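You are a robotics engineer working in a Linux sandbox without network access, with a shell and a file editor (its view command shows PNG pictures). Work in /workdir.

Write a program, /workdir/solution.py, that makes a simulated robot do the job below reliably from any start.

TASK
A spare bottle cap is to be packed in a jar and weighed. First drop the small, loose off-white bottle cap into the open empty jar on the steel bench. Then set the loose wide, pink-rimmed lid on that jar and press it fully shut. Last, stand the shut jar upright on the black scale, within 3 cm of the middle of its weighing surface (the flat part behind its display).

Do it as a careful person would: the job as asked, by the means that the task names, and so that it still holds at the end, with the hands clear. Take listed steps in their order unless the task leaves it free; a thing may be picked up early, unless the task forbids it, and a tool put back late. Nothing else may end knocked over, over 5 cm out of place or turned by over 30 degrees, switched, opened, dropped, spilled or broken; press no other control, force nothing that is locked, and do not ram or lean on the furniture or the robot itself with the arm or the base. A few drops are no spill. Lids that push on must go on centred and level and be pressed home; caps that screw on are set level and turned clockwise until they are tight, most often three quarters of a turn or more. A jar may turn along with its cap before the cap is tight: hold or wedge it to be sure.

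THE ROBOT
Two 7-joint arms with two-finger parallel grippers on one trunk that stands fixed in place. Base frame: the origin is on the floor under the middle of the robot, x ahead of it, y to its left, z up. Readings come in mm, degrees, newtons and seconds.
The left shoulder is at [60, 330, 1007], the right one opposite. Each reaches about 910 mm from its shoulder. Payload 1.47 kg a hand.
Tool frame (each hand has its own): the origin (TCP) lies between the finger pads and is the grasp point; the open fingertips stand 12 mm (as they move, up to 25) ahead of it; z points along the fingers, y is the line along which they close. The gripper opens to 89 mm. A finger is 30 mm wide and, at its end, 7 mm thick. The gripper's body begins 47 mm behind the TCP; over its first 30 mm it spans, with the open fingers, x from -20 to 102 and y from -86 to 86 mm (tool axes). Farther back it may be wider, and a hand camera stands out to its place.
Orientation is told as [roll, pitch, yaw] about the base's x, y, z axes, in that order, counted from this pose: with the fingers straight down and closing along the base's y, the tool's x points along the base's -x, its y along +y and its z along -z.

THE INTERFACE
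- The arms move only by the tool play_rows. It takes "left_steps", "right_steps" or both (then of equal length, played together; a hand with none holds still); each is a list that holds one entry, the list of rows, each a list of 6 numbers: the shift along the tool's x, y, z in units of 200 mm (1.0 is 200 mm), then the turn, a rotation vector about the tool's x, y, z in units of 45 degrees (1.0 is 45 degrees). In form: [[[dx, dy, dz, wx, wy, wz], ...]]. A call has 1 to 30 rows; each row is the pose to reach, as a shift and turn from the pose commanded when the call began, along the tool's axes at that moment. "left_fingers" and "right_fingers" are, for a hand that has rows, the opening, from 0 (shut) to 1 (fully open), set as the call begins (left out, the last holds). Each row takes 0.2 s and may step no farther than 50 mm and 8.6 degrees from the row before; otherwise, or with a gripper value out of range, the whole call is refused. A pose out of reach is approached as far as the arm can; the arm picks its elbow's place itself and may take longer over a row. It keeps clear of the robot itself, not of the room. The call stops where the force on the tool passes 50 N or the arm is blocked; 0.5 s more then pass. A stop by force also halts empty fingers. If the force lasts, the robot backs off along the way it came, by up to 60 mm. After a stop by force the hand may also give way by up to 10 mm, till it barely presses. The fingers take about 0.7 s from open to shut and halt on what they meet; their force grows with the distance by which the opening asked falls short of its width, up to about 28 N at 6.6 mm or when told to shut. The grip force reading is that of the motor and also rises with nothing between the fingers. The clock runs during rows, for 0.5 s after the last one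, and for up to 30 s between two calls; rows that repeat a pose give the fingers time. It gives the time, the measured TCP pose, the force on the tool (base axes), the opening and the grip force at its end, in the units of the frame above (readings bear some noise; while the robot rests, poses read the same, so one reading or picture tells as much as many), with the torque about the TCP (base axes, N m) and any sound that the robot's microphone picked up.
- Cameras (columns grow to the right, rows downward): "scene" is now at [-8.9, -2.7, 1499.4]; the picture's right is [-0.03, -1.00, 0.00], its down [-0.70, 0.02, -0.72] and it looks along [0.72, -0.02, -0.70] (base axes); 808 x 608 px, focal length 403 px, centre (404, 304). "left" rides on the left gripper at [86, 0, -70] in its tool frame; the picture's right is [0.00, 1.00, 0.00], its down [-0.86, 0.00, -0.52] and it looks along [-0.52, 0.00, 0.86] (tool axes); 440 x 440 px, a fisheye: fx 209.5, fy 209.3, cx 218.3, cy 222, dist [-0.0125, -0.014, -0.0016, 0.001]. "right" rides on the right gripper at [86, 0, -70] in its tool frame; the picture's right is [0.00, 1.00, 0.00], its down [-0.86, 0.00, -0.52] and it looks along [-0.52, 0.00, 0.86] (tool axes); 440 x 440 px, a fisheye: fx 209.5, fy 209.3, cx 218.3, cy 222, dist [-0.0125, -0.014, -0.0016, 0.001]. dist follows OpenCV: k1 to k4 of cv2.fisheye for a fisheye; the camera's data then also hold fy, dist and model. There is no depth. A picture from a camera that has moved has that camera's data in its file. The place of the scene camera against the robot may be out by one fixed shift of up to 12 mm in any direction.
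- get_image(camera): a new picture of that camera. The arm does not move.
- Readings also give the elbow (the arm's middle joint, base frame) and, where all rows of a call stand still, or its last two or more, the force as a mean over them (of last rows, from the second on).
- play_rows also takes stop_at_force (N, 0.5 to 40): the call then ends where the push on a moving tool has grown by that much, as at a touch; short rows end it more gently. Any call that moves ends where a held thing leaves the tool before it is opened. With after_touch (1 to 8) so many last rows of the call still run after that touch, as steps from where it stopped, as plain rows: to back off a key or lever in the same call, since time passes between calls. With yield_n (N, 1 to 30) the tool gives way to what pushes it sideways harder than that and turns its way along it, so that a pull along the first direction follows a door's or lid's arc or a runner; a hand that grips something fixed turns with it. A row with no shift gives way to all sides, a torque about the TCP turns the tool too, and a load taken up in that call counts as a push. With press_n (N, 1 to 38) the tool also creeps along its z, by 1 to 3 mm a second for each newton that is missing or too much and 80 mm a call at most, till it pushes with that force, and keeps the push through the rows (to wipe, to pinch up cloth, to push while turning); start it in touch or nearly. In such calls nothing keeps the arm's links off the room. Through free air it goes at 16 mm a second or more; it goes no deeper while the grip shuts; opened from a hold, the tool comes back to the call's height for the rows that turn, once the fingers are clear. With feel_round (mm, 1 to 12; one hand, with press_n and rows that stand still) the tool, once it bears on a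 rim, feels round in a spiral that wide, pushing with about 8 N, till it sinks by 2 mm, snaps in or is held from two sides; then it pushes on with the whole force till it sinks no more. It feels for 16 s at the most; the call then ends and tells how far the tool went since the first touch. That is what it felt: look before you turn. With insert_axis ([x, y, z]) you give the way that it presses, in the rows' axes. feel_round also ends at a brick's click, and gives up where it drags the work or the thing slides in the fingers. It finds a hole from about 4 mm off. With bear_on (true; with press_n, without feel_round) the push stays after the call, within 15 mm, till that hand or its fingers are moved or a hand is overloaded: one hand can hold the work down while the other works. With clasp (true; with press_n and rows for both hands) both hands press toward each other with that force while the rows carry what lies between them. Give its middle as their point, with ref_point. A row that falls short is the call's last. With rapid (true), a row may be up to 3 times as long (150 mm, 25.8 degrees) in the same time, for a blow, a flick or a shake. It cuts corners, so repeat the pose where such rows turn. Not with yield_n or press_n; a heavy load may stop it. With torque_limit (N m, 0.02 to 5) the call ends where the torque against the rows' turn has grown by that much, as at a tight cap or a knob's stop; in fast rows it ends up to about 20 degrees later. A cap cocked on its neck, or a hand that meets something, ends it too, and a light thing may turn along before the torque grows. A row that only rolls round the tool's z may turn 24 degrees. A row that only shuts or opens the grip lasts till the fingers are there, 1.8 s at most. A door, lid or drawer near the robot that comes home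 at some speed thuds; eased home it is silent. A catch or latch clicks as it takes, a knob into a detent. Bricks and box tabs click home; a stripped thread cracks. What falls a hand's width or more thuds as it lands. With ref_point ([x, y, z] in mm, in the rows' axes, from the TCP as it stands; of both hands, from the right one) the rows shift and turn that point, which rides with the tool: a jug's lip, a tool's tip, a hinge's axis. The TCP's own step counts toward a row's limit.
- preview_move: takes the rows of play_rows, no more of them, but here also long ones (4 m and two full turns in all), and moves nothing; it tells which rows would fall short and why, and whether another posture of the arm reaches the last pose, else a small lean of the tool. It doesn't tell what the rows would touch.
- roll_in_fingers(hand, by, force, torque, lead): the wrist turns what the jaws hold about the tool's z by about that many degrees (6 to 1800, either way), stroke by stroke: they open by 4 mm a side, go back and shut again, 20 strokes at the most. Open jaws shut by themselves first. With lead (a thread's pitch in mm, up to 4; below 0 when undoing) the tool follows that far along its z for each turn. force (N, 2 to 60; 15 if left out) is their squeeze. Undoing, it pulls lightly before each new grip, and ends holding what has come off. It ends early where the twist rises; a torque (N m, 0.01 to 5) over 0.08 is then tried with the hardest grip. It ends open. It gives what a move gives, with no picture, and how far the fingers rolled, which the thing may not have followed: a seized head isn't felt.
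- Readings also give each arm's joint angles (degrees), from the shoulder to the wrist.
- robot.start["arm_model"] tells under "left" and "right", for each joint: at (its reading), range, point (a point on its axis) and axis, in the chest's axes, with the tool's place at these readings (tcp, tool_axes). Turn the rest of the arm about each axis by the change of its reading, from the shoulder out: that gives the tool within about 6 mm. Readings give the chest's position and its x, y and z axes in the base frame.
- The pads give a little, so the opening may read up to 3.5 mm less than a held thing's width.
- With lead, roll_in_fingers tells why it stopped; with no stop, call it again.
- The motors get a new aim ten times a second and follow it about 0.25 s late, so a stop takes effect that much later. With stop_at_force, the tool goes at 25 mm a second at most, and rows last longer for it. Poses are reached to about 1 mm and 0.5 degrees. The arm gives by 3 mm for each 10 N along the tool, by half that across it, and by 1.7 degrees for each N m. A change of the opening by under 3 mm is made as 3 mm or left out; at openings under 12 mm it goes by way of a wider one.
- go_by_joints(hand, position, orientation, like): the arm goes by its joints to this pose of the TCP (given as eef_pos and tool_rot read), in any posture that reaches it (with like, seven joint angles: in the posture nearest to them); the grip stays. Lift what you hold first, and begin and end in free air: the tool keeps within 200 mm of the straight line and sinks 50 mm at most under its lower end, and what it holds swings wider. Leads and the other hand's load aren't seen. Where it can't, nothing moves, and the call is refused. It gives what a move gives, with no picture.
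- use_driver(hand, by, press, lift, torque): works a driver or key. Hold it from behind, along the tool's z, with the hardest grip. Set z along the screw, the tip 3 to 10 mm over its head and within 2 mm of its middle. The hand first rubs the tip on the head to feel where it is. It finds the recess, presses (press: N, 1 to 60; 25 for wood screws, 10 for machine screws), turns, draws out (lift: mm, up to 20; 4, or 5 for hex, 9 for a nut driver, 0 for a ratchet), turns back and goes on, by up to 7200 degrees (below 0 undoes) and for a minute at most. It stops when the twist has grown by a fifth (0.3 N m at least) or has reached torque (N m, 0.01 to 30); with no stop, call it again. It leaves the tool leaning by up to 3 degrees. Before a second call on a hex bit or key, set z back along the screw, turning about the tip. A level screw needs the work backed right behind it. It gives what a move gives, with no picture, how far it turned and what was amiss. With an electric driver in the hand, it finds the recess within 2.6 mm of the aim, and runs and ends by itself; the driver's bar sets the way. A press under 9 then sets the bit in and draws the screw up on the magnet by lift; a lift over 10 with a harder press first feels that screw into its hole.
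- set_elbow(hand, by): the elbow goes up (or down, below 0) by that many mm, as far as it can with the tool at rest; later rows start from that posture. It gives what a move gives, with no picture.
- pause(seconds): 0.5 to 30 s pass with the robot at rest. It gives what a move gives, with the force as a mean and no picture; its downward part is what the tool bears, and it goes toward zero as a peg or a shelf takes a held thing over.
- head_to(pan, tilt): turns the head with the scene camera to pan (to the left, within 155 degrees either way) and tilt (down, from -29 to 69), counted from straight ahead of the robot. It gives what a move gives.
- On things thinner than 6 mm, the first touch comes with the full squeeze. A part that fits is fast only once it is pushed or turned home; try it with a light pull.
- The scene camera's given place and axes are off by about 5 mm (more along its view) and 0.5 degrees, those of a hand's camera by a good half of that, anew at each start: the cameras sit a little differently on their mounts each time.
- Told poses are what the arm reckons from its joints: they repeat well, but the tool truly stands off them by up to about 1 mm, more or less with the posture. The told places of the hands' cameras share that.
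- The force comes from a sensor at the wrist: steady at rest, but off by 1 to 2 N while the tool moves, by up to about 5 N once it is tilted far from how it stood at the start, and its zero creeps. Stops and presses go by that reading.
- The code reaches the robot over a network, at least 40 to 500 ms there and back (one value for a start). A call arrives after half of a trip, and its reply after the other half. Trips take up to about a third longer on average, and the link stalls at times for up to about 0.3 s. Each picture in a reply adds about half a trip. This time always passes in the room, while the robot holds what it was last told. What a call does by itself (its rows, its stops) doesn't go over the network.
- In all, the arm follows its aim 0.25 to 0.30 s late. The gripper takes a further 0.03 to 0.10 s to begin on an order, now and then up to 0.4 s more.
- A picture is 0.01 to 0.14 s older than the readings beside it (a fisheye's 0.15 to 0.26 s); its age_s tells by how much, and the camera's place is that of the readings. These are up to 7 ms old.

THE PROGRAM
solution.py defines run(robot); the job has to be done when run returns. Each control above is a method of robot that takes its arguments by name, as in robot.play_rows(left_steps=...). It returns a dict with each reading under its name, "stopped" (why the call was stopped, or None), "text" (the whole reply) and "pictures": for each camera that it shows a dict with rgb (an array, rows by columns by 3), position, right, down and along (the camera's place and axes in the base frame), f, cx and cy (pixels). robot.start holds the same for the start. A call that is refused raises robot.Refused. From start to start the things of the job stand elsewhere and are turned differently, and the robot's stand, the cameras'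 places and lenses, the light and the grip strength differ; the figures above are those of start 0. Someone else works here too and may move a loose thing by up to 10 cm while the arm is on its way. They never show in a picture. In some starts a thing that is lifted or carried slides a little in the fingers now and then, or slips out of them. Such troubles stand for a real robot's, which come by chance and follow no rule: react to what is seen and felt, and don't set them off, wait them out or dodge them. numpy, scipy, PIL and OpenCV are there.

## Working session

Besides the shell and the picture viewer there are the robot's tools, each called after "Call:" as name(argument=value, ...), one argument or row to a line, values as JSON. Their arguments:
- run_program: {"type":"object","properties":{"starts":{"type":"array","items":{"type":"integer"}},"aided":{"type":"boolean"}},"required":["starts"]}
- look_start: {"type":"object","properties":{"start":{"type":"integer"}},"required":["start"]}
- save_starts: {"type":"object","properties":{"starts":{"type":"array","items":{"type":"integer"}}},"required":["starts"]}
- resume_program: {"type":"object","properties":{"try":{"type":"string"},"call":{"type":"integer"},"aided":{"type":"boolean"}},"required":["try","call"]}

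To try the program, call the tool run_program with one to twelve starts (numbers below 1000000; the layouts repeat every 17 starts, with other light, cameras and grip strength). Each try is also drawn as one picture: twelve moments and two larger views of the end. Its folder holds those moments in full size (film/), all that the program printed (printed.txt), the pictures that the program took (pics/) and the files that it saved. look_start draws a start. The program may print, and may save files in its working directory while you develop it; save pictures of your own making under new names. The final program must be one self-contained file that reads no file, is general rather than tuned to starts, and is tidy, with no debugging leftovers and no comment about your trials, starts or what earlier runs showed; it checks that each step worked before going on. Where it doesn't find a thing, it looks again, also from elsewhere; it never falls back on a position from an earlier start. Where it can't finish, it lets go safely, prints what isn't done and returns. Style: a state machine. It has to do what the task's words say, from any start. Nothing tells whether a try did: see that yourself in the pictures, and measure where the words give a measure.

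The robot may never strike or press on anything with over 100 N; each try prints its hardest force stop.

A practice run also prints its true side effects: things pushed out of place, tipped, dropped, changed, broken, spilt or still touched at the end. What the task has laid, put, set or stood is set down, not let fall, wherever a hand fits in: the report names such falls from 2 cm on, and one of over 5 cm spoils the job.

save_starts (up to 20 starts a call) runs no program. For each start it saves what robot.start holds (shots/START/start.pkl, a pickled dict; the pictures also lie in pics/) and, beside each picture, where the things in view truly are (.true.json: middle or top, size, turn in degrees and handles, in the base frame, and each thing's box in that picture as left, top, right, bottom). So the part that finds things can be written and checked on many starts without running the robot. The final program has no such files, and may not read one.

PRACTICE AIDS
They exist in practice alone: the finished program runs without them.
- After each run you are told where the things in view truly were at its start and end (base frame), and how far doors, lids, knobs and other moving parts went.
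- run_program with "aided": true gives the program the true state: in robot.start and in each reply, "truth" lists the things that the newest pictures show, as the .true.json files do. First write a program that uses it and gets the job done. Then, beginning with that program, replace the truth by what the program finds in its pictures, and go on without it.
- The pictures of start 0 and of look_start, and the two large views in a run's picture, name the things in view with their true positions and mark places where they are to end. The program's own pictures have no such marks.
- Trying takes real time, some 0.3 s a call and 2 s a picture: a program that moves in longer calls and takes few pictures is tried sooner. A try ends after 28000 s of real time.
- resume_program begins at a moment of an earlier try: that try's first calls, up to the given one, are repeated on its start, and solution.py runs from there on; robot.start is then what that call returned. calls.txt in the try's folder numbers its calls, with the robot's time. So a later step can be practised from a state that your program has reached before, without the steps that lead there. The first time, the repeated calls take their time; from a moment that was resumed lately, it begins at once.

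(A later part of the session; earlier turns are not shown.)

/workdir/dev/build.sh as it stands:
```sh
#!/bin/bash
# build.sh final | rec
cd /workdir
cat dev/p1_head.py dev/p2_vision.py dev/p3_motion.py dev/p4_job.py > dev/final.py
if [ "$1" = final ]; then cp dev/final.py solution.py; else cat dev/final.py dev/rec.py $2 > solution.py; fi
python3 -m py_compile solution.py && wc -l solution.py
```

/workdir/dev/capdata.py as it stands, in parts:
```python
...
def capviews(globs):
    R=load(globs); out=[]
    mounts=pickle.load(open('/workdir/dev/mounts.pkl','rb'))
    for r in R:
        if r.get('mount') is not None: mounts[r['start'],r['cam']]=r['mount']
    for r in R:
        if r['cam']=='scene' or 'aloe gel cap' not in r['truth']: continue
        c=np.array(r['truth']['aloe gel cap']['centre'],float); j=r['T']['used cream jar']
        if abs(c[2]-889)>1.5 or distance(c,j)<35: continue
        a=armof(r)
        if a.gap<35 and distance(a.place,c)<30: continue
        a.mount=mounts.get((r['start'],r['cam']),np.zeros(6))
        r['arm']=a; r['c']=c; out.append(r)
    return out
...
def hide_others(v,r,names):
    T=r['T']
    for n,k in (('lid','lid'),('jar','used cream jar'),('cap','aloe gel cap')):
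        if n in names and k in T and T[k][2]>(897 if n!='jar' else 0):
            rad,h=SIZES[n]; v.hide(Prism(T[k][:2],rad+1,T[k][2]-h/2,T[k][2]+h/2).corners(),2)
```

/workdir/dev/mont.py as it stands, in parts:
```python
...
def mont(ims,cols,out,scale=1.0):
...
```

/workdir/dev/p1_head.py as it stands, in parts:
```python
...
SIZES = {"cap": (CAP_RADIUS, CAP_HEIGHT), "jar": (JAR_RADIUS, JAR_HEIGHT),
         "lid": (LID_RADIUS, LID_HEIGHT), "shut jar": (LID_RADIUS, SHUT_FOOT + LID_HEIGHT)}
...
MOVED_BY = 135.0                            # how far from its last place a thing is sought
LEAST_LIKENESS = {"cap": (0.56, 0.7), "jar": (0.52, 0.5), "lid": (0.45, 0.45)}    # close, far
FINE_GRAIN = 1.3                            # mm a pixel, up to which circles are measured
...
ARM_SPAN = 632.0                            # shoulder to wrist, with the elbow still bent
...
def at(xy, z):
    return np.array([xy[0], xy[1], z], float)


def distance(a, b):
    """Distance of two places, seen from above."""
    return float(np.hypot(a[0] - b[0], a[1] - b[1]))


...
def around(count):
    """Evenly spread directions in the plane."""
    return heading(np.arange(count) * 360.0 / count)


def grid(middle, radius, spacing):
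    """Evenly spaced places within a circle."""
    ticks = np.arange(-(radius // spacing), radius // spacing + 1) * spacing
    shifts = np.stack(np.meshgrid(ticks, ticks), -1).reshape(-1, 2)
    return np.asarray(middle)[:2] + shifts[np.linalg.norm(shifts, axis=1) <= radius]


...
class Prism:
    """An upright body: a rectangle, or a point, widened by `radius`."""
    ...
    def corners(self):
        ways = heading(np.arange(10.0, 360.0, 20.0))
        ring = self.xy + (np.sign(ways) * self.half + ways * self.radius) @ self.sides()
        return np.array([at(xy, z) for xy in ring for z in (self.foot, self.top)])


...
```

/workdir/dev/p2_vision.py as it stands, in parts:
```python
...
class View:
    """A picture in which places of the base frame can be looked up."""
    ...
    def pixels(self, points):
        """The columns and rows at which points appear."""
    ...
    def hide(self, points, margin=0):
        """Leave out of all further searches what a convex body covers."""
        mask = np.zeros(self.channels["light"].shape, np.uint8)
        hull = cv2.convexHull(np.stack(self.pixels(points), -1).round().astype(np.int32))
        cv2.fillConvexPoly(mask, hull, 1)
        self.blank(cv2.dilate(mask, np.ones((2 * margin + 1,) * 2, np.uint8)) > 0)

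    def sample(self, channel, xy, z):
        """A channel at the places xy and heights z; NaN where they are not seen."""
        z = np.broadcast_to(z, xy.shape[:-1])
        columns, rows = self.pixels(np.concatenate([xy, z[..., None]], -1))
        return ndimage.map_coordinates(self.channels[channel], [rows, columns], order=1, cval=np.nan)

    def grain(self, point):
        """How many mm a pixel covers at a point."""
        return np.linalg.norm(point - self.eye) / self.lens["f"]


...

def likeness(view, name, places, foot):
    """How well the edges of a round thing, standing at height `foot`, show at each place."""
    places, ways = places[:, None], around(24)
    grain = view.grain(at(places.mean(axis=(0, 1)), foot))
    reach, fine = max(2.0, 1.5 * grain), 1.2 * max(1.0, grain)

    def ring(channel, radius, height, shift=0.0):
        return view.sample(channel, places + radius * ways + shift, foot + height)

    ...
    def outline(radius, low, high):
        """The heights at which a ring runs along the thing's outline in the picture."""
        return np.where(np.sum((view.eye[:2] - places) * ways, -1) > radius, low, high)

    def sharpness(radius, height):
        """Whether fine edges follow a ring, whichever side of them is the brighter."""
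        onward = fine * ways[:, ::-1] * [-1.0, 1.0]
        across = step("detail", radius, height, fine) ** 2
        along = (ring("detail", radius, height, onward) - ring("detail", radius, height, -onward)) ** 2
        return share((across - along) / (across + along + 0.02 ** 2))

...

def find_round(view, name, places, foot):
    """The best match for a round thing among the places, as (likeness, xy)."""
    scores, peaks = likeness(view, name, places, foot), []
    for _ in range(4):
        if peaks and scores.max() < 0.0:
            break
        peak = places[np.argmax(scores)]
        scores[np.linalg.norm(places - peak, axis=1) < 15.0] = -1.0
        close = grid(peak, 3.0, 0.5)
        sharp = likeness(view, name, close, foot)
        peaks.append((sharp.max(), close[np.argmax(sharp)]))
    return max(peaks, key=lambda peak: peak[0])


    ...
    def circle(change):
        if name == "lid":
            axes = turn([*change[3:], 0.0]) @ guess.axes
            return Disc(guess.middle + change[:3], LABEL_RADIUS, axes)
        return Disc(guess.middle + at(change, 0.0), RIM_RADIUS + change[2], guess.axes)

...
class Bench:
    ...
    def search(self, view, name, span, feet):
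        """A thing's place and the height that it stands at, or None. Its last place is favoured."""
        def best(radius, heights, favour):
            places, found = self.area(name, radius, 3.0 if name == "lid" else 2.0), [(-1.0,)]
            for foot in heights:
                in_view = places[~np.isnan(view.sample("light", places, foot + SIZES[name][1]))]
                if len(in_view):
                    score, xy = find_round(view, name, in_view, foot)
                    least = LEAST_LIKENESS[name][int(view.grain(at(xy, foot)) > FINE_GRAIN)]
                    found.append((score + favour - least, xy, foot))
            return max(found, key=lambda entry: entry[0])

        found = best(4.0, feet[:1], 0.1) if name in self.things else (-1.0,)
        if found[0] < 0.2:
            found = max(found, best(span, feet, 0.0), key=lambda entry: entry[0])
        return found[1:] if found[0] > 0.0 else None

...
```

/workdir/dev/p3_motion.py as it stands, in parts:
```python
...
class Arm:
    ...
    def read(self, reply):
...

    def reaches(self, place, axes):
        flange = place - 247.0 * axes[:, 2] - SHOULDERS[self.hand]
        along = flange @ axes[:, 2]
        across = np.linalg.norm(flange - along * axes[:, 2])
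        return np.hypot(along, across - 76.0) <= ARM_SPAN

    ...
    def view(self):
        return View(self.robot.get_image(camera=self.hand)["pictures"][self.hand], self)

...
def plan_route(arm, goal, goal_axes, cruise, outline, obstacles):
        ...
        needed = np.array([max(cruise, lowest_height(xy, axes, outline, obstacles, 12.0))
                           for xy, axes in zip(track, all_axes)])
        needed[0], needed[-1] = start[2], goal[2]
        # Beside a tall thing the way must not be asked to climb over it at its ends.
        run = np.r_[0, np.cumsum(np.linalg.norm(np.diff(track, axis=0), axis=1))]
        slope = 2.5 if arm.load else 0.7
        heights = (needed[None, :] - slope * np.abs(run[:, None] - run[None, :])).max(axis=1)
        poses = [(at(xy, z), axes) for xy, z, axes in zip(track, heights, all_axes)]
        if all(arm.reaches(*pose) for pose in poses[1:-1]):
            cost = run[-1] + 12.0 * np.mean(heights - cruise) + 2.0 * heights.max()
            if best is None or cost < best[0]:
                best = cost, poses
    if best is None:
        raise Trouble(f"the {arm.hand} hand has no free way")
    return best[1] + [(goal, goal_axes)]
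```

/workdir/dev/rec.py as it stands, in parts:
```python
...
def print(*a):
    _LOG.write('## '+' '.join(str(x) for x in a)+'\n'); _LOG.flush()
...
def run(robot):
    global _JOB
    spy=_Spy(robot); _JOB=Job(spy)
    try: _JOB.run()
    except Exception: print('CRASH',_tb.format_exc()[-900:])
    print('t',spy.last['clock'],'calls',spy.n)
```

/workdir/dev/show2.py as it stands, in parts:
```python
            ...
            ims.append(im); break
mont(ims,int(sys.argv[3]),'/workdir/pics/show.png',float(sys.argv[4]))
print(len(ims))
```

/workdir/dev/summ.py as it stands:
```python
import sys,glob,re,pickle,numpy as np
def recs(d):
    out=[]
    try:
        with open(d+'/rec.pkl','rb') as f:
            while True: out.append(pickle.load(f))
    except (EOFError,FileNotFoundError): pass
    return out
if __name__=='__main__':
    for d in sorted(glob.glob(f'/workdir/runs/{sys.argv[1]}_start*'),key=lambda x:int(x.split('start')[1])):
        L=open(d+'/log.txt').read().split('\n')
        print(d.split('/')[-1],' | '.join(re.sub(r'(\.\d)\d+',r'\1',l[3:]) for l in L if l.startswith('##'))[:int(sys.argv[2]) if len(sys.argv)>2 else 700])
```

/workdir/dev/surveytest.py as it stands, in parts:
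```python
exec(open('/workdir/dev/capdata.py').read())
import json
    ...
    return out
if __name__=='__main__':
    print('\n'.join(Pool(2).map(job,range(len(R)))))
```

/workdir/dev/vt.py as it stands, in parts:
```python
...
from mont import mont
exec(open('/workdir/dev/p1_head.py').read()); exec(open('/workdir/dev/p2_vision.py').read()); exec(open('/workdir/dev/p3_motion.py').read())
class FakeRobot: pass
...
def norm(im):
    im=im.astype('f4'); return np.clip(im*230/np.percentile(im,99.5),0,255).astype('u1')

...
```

```bash
cd /workdir; python3 dev/summ.py 012 900; cat > dev/flow.py <<'E'
import sys,glob,re
# compact trace: states in order, with misses of the state's own target
for d in sorted(glob.glob(f'/workdir/runs/{sys.argv[1]}_start*'),key=lambda x:int(x.split('start')[1])):
    if len(sys.argv)>2 and d.split('start')[1] not in sys.argv[2:]: continue
    out=[];last=None;n=0
    for l in open(d+'/log.txt'):
        if l.startswith('##'): out.append('<'+re.sub(r'(\.\d)\d+',r'\1',l[3:].strip())+'>'); continue
        if l[0]==' ' or not l[0].isdigit(): continue
        p=l.split(); st=p[1].split('/')[0]
        if st!=last: out.append(f"{st}@{p[0]}"); last=st
        if 'find/look_from' in p[1] and 'PIC' in l: out.append('?')
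        if 'calibrate' in p[1] and 'PIC' in l: out.append(p[3][0])
        if 'snap' in l: out.append('SNAP')
        if 'thud' in l: out.append('THUD')
    print(d.split('/')[-1],re.sub(r'\b([rl?]) (?=[rl?]\b|\?)',r'\1',' '.join(out)))
E
python3 dev/flow.py 012
```

```text
012_start0 tap [ 0.8  0.6 44.1] | The shut jar stands on the scale. | t 168.4 calls 117
012_start1 FETCH_CAP: the cap does not stay in one place | tap [-0.4 -0.4 48.4] | tap [-0.1  0.6 48.2] | tap [ 0.6 -0.7 48.2] | tap [ 1.   0.6 48.3] | tap [-0.9  0.9 48.5] | tap [-0.8 -0.9 44.4] | The shut jar stands on the scale. | t 227.4 calls 180
012_start7 tap [ 0.7  0.1 44.6] | FETCH_JAR: the left hand has no free way | The shut jar stands on the scale. | t 205.5 calls 124
012_start23 tap [ 0.4 -0.2 48.1] | tap [ 0.2  0.7 48.5] | tap [-0.  -0.5 48.3] | tap [-1.2  0.  48.3] | tap [ 0.   1.3 48.4] | tap [ 1.   0.  44.5] | The shut jar stands on the scale. | t 213.9 calls 143
012_start0 survey@1 fetch_cap@6 rrrrrrr drop_cap@29 check_cap@36 fetch_lid@44 seat_lid@55 <tap [ 0.8  0.6 44.1]> press_lid@65 SNAP fetch_jar@75 lllllll set_jar@103 check_jar@110 survey@113 <The shut jar stands on the scale.> <t 168.4 calls 117>
012_start1 survey@1 fetch_cap@6 rrrrrrr? ? ? <FETCH_CAP: the cap does not stay in one place> recover@40 survey@44 fetch_cap@49 ? drop_cap@65 check_cap@72 fetch_lid@80 seat_lid@91 <tap [-0.4 -0.4 48.4]> <tap [-0.1  0.6 48.2]> <tap [ 0.6 -0.7 48.2]> <tap [ 1.   0.6 48.3]> <tap [-0.9  0.9 48.5]> <tap [-0.8 -0.9 44.4]> press_lid@128 SNAP fetch_jar@138 lllllll set_jar@166 check_jar@173 survey@176 <The shut jar stands on the scale.> <t 227.4 calls 180>
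012_start7 survey@1 fetch_cap@5 rrrrrrr drop_cap@28 check_cap@35 ? fetch_lid@49 seat_lid@60 <tap [ 0.7  0.1 44.6]> press_lid@69 SNAP fetch_jar@79 llll <FETCH_JAR: the left hand has no free way> recover@90 survey@93 fetch_jar@98 set_jar@110 check_jar@117 survey@120 <The shut jar stands on the scale.> <t 205.5 calls 124>
012_start23 survey@1 fetch_cap@5 rrrrrrr drop_cap@28 check_cap@35 fetch_lid@43 seat_lid@54 <tap [ 0.4 -0.2 48.1]> <tap [ 0.2  0.7 48.5]> <tap [-0.  -0.5 48.3]> <tap [-1.2  0.  48.3]> <tap [ 0.   1.3 48.4]> <tap [ 1.   0.  44.5]> press_lid@91 SNAP fetch_jar@101 lllllll set_jar@129 check_jar@136 survey@139 <The shut jar stands on the scale.> <t 213.9 calls 143>
```

View /workdir/runs/012_start1/film.png

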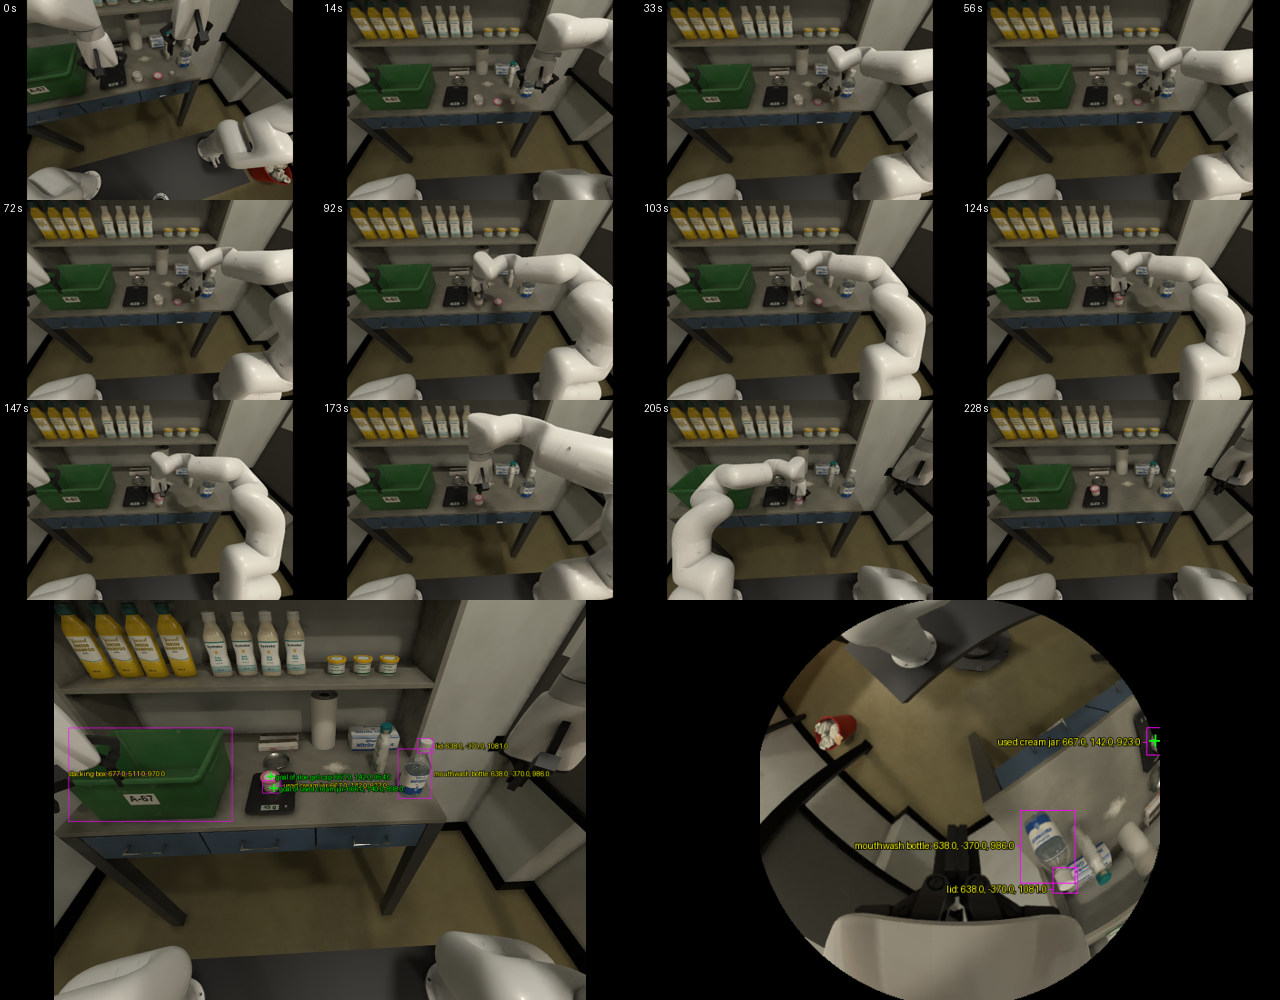

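```bash
cd /workdir; cat > dev/lg.sh <<'E'
#!/bin/bash
# lg.sh run from to : compact log between call numbers
awk -v a=$2 -v b=$3 '/^[0-9]/{n=$1} n>=a&&n<=b' /workdir/runs/$1/log.txt | sed -E 's/ale\[[^]]*\]t0//; s/STOP .*changed by as much.*/STOP/; s/\]t0/]/g; s/, /,/g; s/ +/ /g; s/take_arm\///; s/\/(go|look|move)( |$)/ /' | cut -c1-${4:-190}
E
chmod +x dev/lg.sh; dev/lg.sh 012_start1 19 62 | grep -vE "^[0-9]+ .*PIC"; echo; dev/lg.sh 012_start7 80 92
```

```text
 saw cap[ 570.5 -257.5] jar[585.8 -20.9] lid[ 580.9 -158.4]h-0.0t0.3 missed [] l0.85 j0.73 c0.64 c0.64
20 fetch_cap/hover_over t32.9 r [569.0,-252.9,993.8] [-0.2,-12.2,-77.0] F[-0.1,0.2,-0.5] g58.0 
 saw cap[ 571. -259.] lid[ 581.3 -160.3]h-0.9t0.2 missed ['jar'] l0.89 j0.28 c0.77
22 fetch_cap/hover_over t34.3 r [569.7,-254.7,942.8] [0.1,-11.8,-77.1] F[0.0,0.3,-0.4] g58.0 
 saw lid[ 581.5 -160.1]h-1.2t0.6 missed ['cap','jar'] l0.91 j0.24 c0.41 c0.42
24 fetch_cap/hover_over/find/look_from t37.5 r [511.9,-245.9,1030.1] [0.1,-0.1,-11.9] F[-0.1,0.1,-0.1] g88.8 
 saw cap[ 571. -260.5] jar[587.6 -20.5] lid[ 582.5 -159.6]h-1.2~ missed [] l0.83 j0.71 c0.80
26 fetch_cap/hover_over t40.4 r [569.9,-256.0,993.7] [0.1,-12.0,-77.3] F[-0.1,0.2,-0.6] g58.0 
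 saw cap[ 571.5 -259. ] lid[ 581.5 -160.1]h-0.9t1.2 missed ['jar'] l0.89 j0.21 c0.78
28 fetch_cap/hover_over t41.9 r [570.2,-254.9,942.6] [0.0,-12.0,-77.3] F[-0.2,0.1,-0.6] g58.0 
 saw lid[ 581.4 -160. ]h-1.3t0.3 missed ['cap','jar'] l0.91 j0.27 c0.44 c0.46
30 fetch_cap/hover_over/find/look_from t45.1 r [513.3,-246.3,1030.5] [-0.2,0.1,-12.2] F[0.1,0.0,-0.1] g88.8 
 saw cap[ 569.5 -259.5] jar[588.5 -21.2] lid[ 582.4 -159.5]h-1.3~ missed [] l0.82 j0.66 c0.87
32 fetch_cap/hover_over t48.0 r [568.2,-254.6,993.7] [0.0,-12.2,-77.0] F[-0.1,0.0,-0.6] g58.0 
 saw cap[ 571. -259.5] lid[ 581.2 -160.3]h-0.7t0.6 missed ['jar'] l0.89 j0.20 c0.77
34 fetch_cap/hover_over t49.4 r [569.8,-255.5,943.3] [0.0,-12.3,-77.0] F[-0.1,-0.1,-0.5] g58.0 
 saw lid[ 581.1 -160.2]h-1.4t0.3 missed ['cap','jar'] l0.91 j0.29 c0.41 c0.41
36 fetch_cap/hover_over/find/look_from t52.7 r [512.3,-246.8,1029.7] [0.1,-0.1,-12.0] F[0.0,-0.2,-0.2] g88.8 
 saw cap[ 570. -259.] jar[587.8 -21.3] lid[ 582.6 -159.2]h-1.4~ missed [] l0.83 j0.70 c0.82
38 fetch_cap/hover_over t55.6 r [568.9,-254.2,994.3] [-0.2,-11.8,-77.1] F[-0.2,0.0,-0.5] g58.0 
 saw cap[ 571. -259.5] lid[ 581.2 -160.6]h-1.1t0.8 missed ['jar'] l0.89 j0.21 c0.79
## FETCH_CAP: the cap does not stay in one place
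40 recover/let_go/set_gap t56.7 r [568.8,-254.5,994.3] [-0.2,-11.8,-77.1] F[0.0,-0.2,-0.4] g74.1 
41 recover/let_go/rise t57.7 r [569.0,-254.6,999.0] [-0.2,-11.8,-77.1] F[-0.1,0.1,-0.6] g74.1 
42 recover/let_go/set_gap t58.7 r [568.9,-254.6,999.0] [-0.2,-11.8,-77.1] F[-0.1,0.1,-0.7] g88.8 
 saw cap[ 570.5 -260. ] lid[ 581.2 -160.4]h-0.7t1.1 missed ['jar'] l0.89 j0.22 c0.87
44 survey/overviews/leave t62.3 r [419.4,-255.2,1140.4] [0.1,-0.3,-18.4] F[0.1,0.3,-0.1] g88.8 
45 survey/overviews/leave/park t64.1 r [329.7,-399.6,1199.4] [0.1,-0.3,-40.0] F[0.1,-0.1,0.0] g88.8 
46 survey/overviews/leave/park t64.9 r [329.9,-400.0,1200.9] [0.0,-0.4,-40.0] F[0.0,-0.1,0.0] g88.8 
47 survey/overviews t66.0 r [329.7,-400.2,1199.8] [0.0,-0.3,-40.0] F[0.0,-0.1,-0.1] g88.8 
 saw cap[ 569.5 -261.5] jar[586.3 -22.3] lid[ 581.2 -158.9]h-0.7~ scale[651.4 145.6] missed [] l0.85 j0.62 c0.84
49 fetch_cap/enter t68.1 r [420.1,-260.4,1139.2] [0.0,0.2,-19.2] F[0.1,0.0,-0.1] g88.8 
50 fetch_cap/hover_over t71.6 r [567.5,-256.5,992.3] [-0.2,-11.8,-77.5] F[-0.2,0.2,-0.4] g58.0 
 saw cap[ 571. -259.] lid[ 581.4 -160.4]h-1.1t0.5 missed ['jar'] l0.89 j0.19 c0.83
52 fetch_cap/hover_over t73.0 r [568.9,-254.5,941.5] [-0.3,-11.8,-77.0] F[-0.1,0.0,-0.4] g58.0 
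 saw lid[ 581.6 -160.2]h-1.0t0.7 missed ['cap','jar'] l0.91 j0.32 c0.44 c0.44
54 fetch_cap/hover_over/find/look_from t76.1 r [511.7,-245.9,1029.7] [0.0,0.0,-11.9] F[0.0,0.0,-0.2] g88.8 
 saw cap[ 570.5 -260.5] jar[588.1 -20.4] lid[ 582.1 -159.2]h-1.0~ missed [] l0.82 j0.67 c0.84
56 fetch_cap/hover_over t79.1 r [569.1,-255.5,994.0] [0.1,-11.8,-77.4] F[0.0,0.4,-0.3] g58.0 
 saw cap[ 571. -260.5] lid[ 581.7 -160.8]h-0.1t0.7 missed ['jar'] l0.89 j0.20 c0.79
58 fetch_cap/hover_over t80.5 r [569.9,-256.9,942.7] [0.1,-11.8,-77.4] F[-0.1,-0.1,-0.5] g58.0 
 saw cap[ 571. -259.5] lid[ 581.5 -160.2]h-1.1t0.5 missed ['jar'] l0.91 j0.29 c0.46 c0.44
60 fetch_cap/descend t81.9 r [569.8,-255.4,942.7] [0.1,-11.8,-77.4] F[-0.2,-0.1,-0.4] g58.0 
61 fetch_cap/descend/lower t83.8 r [570.1,-256.0,916.9] [0.0,-11.8,-77.4] F[-0.2,0.0,-0.5] g58.0 
62 fetch_cap/lift/grip/set_gap t85.0 r [570.3,-255.5,917.0] [0.1,-11.8,-77.4] F[-0.4,0.1,-0.3] g29.3 

80 fetch_jar/enter/leave/park t133.3 r [329.6,-399.4,1202.1] [0.0,-0.1,-39.9] F[-0.1,0.6,0.0] g0.0 
81 fetch_jar/enter/leave/park t134.4 r [329.8,-399.9,1200.3] [-0.1,-0.1,-39.8] F[-0.2,0.6,0.0] g0.0 
82 fetch_jar/enter t137.4 l [419.6,36.9,1139.2] [0.1,0.0,-9.1] F[-0.6,-0.3,-0.3] g88.7 
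83 fetch_jar/calibrate/look_from t141.3 l [651.6,39.3,1039.4] [-0.1,-5.9,-5.4] F[-0.4,-0.3,0.1] g88.7 
84 fetch_jar/calibrate/look_from PIC left cap[677,39,893] lid[676,37,928] jar[676,37,905] 
 saw lid[680.8 33.7]h40.1t0.6 scale[751.4 225.2] missed ['jar'] l0.77
85 fetch_jar/calibrate/find PIC left cap[677,39,893] lid[676,37,928] jar[676,37,905] 
 saw lid[680.8 33.5]h40.4t0.6 scale[750.4 229.2] missed ['jar'] l0.84
86 fetch_jar/calibrate/look_from t144.7 l [687.1,102.6,995.2] [-0.1,-3.0,-5.4] F[-0.5,-0.3,-0.1] g88.7 
87 fetch_jar/calibrate/look_from PIC left cap[677,39,893] lid[676,37,928] jar[676,37,905] 
 saw lid[681.5 34.2]h39.9t0.6 scale[745.4 234.2] missed ['jar'] l0.87
88 fetch_jar/calibrate/look_from t146.9 l [681.6,34.3,966.1] [0.0,-6.1,-5.4] F[-0.2,-0.6,0.5] g88.7 
89 fetch_jar/calibrate/look_from PIC left cap[677,39,893] lid[676,37,928] jar[676,37,905] 
 saw lid[682. 34.1]h39.7t0.3 missed ['jar','scale'] l0.87
 mount [-0.2 -5.4 -8.4 -0.2 0.4 0.2] 0.34 [3]
## FETCH_JAR: the left hand has no free way
90 recover/let_go/rise t149.0 l [681.0,34.5,990.0] [0.0,-6.1,-5.4] F[-0.4,-0.3,0.1] g88.7 
91 recover/let_go/set_gap t150.0 l [681.2,34.7,990.0] [0.0,-6.1,-5.4] F[-0.4,-0.3,0.1] g88.7 
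92 recover PIC left cap[677,39,893] lid[676,37,928] jar[676,37,905] 
 saw lid[672.8 35.7]h43.4t0.1 scale[740.4 238.2] missed ['jar'] l0.87
```

```bash
cd /workdir; cat > /tmp/v.py <<'E'
exec(open('/workdir/dev/capdata.py').read())
R=[r for r in capviews(('012*',)) if 'hover_over' in r['tag'] and 'look_from' not in r['tag'] and r['arm'].place[2]<960 and r['tag'].startswith('fetch_cap')]
ims=[];seen=set()
for r in R:
    if r['start'] in seen: continue
    seen.add(r['start'])
    v=View(r['pic'],r['arm']); c=r['c']
    s,xy=find_round(v,'cap',grid(c,6,2.),880.)
    col,row=v.pixels(at(c,892)); k=50; x0,y0=int(col)-k,int(row)-k
    im=cv2.cvtColor(r['pic']['rgb'],cv2.COLOR_RGB2BGR)[y0:y0+2*k,x0:x0+2*k]
    im=cv2.resize(np.clip(im*(150/np.median(im)),0,255).astype('u1'),(400,400),interpolation=cv2.INTER_CUBIC)
    d=v.channels['detail'][y0:y0+2*k,x0:x0+2*k]; d=cv2.resize(np.clip(128+np.nan_to_num(d,nan=-1)*1500,0,255).astype('u1'),(400,400),interpolation=cv2.INTER_CUBIC); d=cv2.cvtColor(d,cv2.COLOR_GRAY2BGR)
    for z,rad in ((905,14.2),(881.5,14.6)):
        cc,rr=v.pixels(np.c_[xy+rad*around(24),np.full(24,z)])
        for a,b in zip(cc,rr): cv2.circle(d,(int((a-x0+.5)*4),int((b-y0+.5)*4)),2,(0,0,255) if z>900 else (0,255,0),-1)
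    cv2.putText(im,f"{r['start'][9:]}/{r['n']} {s:.2f}",(2,20),0,0.7,(0,255,255),2); ims.append(np.vstack([im,d]))
mont(ims,4,'pics/show.png',1.0)
E
python3 /tmp/v.py
```

```text
(no output)
```

View /workdir/pics/show.png

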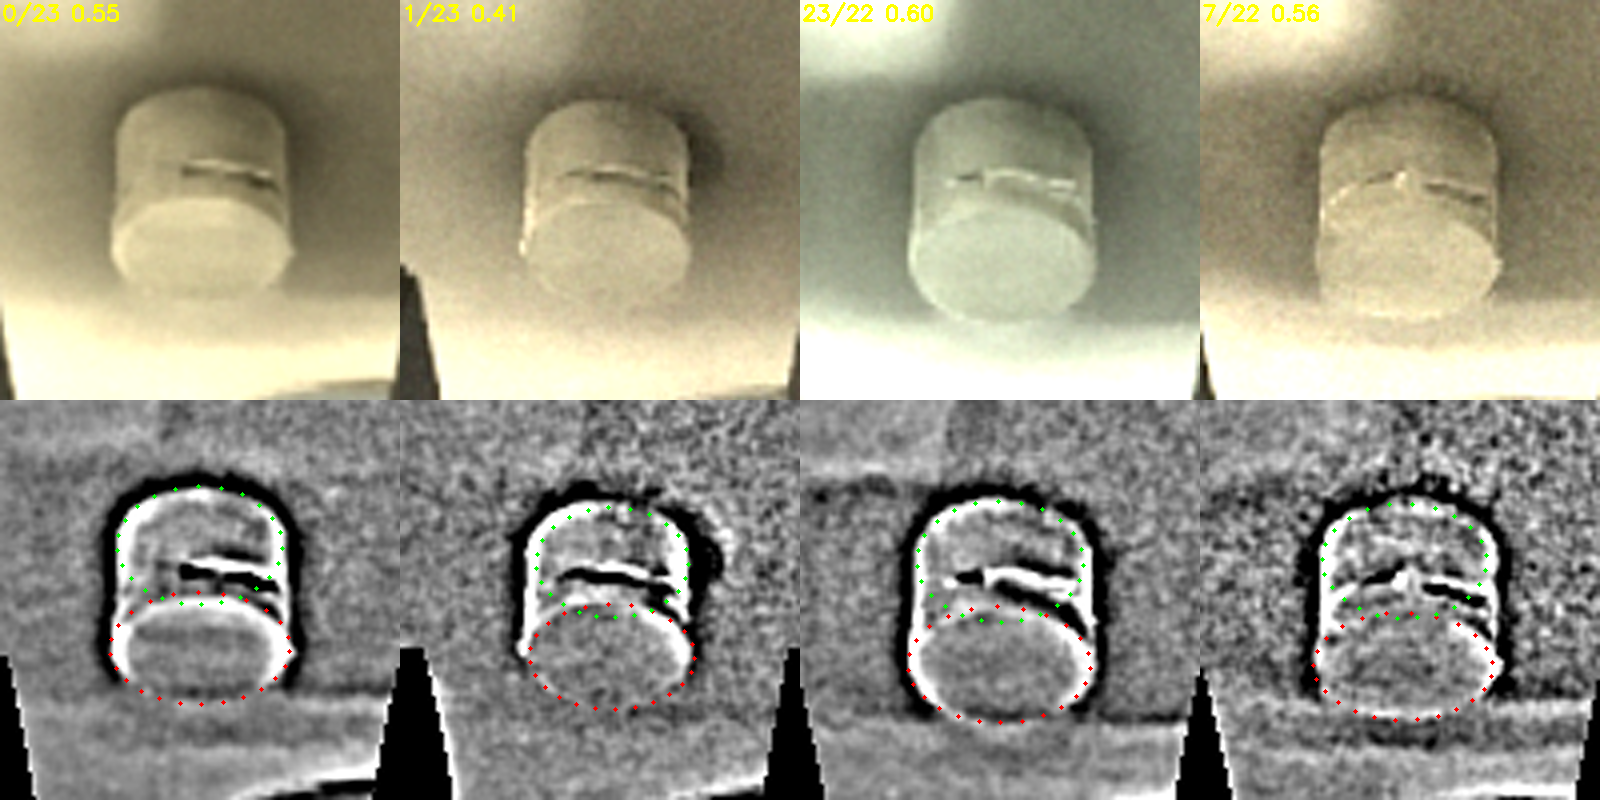

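```bash
cd /workdir; cat > dev/captest.py <<'E'
exec(open('/workdir/dev/capdata.py').read())
from multiprocessing import Pool
import sys
name=sys.argv[1]; G=tuple(sys.argv[2].split(','))
src=open('/workdir/dev/p2_vision.py').read(); src=src[src.index('def likeness('):src.index('def find_round(')]
def variant(*subs):
    s=src
    for a,b in subs: assert a in s,a; s=s.replace(a,b)
    d=dict(globals()); exec(s,d); return d['likeness']
exec(open('/tmp/variants.py').read())
R=[];seen=set()
for r in (capviews if name=='cap' else jarviews)(G):
    a=r['arm']; key=(r['start'],tuple((a.place/12).round()),round(a.gap/10))
    if key not in seen and a.mount.any(): seen.add(key); R.append(r)
def job(i):
    global likeness
    r=R[i]; v=View(r['pic'],r['arm']); c=r['c']; T=r['T']; rad,h=SIZES[name]
    hide_others(v,r,('lid','cap') if name=='jar' else ())
    v.hide(Prism(T['lid'][:2],22.5,T['lid'][2]+2,T['lid'][2]+5).corners())
    if name=='cap' and 'used cream jar' in T: v.hide(Prism(T['used cream jar'][:2],33,880,929).corners())
    if np.isnan(v.sample('light',c[None,:2]+around(24)*rad,880.+h)).mean()>.35: return None
    P=grid(c,135,2.); P=P[(np.linalg.norm(P-c[:2],axis=1)>22)]; P=P[~np.isnan(v.sample('light',P,880.+h))]
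    out={}; rng=np.random.default_rng(i)
    spots=P[rng.integers(len(P),size=6)]
    for n,f in VAR.items():
        likeness=f
        s,xy=find_round(v,name,grid(c,6,2.),880.); s2,xy2=find_round(v,name,P,880.)
        out[n]=(s,distance(xy,c),s2,xy2-c[:2],[find_round(v,name,grid(p,4,2.),880.)[0] for p in spots])
    return r['start'],r['n'],v.grain(c),out,r['tag']
if __name__=='__main__':
    res=[x for x in Pool(2).map(job,range(len(R))) if x]
    pickle.dump(res,open('/tmp/capres.pkl','wb'))
    np.set_printoptions(precision=2)
    print(len(res))
    for n in VAR:
        t=np.array([x[3][n][0] for x in res]); f=np.array([x[3][n][2] for x in res]); d=np.array([x[3][n][1] for x in res]); e=np.concatenate([x[3][n][4] for x in res])
        print(n,'true',np.percentile(t,[0,3,10,25,50]),'false',np.percentile(f,[50,90,97,100]),'margin',np.percentile(t-f,[0,3,10,50]),'err',np.percentile(d,[50,90,100]),'empty',np.percentile(e,[50,90,99]))
E
cat > /tmp/variants.py <<'E'
SM=("return np.where(np.sum((view.eye[:2] - places) * ways, -1) > radius, low, high)","toward = view.eye[:2] - places; facing=(np.sum(toward*ways,-1)-radius)/(np.linalg.norm(toward,axis=-1)+1.0); return high+(low-high)*np.clip(0.5+KK*facing,0,1)")
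def sm(k): return (SM[0],SM[1].replace('KK',str(k)))
RR=("sharpness(radius + 0.4, outline(radius, 1.5, height))","sharpness(radius + 0.8, outline(radius, 1.0, height))")
WW=("0.4 * sharpness(radius, height) + 0.3 *","0.3 * sharpness(radius, height) + 0.4 *")
VAR={'now':variant(),'sm1.2':variant(sm(1.2)),'sm1.2r':variant(sm(1.2),RR),'sm1.2rw':variant(sm(1.2),RR,WW),'sm.9rw':variant(sm(.9),RR,WW)}
E
time python3 dev/captest.py cap '009*,010*,011*,012*'
```

```text
98
now true [0.34 0.41 0.52 0.62 0.79] false [0.4  0.45 0.5  0.61] margin [-0.    0.01  0.13  0.38] err [1.58 3.44 5.59] empty [0.13 0.22 0.33]
sm1.2 true [0.33 0.4  0.51 0.63 0.78] false [0.4  0.46 0.49 0.56] margin [-0.03 -0.02  0.1   0.37] err [1.58 3.32 5.59] empty [0.12 0.21 0.31]
sm1.2r true [0.35 0.42 0.5  0.61 0.78] false [0.41 0.46 0.49 0.56] margin [-0.04 -0.01  0.11  0.38] err [1.41 3.3  5.59] empty [0.12 0.21 0.32]
sm1.2rw true [0.34 0.42 0.48 0.61 0.77] false [0.41 0.46 0.51 0.55] margin [-0.1  -0.02  0.1   0.36] err [1.5  3.62 5.41] empty [0.12 0.21 0.33]
sm.9rw true [0.34 0.43 0.47 0.6  0.77] false [0.42 0.48 0.51 0.54] margin [-0.06 -0.02  0.08  0.34] err [1.54 3.61 5.7 ] empty [0.12 0.21 0.32]
real	1m47.853s
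user	3m10.065s
sys	0m21.894s
```

```bash
cd /workdir; time python3 dev/captest.py jar '010_start2*,011_start7,012*'
```

```text
95
now true [0.45 0.52 0.59 0.64 0.71] false [0.31 0.36 0.38 0.41] margin [0.18 0.2  0.26 0.39] err [1.8  3.04 4.5 ] empty [0.12 0.2  0.3 ]
sm1.2 true [0.46 0.5  0.58 0.65 0.71] false [0.31 0.35 0.37 0.42] margin [0.18 0.22 0.26 0.38] err [1.8  3.04 4.5 ] empty [0.12 0.2  0.29]
sm1.2r true [0.46 0.5  0.57 0.64 0.71] false [0.3  0.35 0.37 0.43] margin [0.18 0.21 0.25 0.4 ] err [1.8  3.2  4.53] empty [0.11 0.19 0.27]
sm1.2rw true [0.48 0.5  0.56 0.63 0.7 ] false [0.29 0.34 0.38 0.41] margin [0.17 0.19 0.25 0.39] err [1.8  3.52 4.53] empty [0.11 0.19 0.27]
sm.9rw true [0.47 0.49 0.54 0.62 0.68] false [0.3  0.34 0.36 0.4 ] margin [0.15 0.16 0.25 0.37] err [2.  3.2 5. ] empty [0.11 0.19 0.27]
real	1m33.626s
user	2m41.684s
sys	0m20.539s
```

```bash
cd /workdir; cat > dev/ed.py <<'E'
def sub(path,old,new):
    s=open(path).read(); assert s.count(old)==1,(path,old,s.count(old)); open(path,'w').write(s.replace(old,new))
def between(path,a,b,new):
    s=open(path).read(); assert s.count(a)==1,(a,s.count(a)); i=s.index(a); j=s.index(b,i+1) if b else len(s); open(path,'w').write(s[:i]+new+s[j:])
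P1,P2,P3,P4=[f'/workdir/dev/{n}.py' for n in ('p1_head','p2_vision','p3_motion','p4_job')]
E
python3 - <<'E'
exec(open('/workdir/dev/ed.py').read())
sub(P1,'"lid": (0.45, 0.45)}','"lid": (0.55, 0.55)}')
sub(P2,'''best(4.0, feet[:1], 0.1) if name in self.things else (-1.0,)
        if found[0] < 0.2:''','''best(4.0, feet[:1], 0.19) if name in self.things else (-1.0,)
        if found[0] < 0.3:''')
sub(P3,'def reaches(self, place, axes):','def reaches(self, place, axes, spare=0.0):')
sub(P3,'<= ARM_SPAN','+ spare <= ARM_SPAN')
sub(P3,'''        if all(arm.reaches(*pose) for pose in poses[1:-1]):
            cost = run[-1] + 12.0 * np.mean(heights - cruise) + 2.0 * heights.max()
''','''        if all(arm.reaches(*pose, spare=-25.0) for pose in poses):
            cost = run[-1] + 12.0 * np.mean(heights - cruise) + 2.0 * heights.max()
            cost += 200.0 * sum(not arm.reaches(*pose) for pose in poses)
''')
E
dev/build.sh rec
```

```text
1442 solution.py
```

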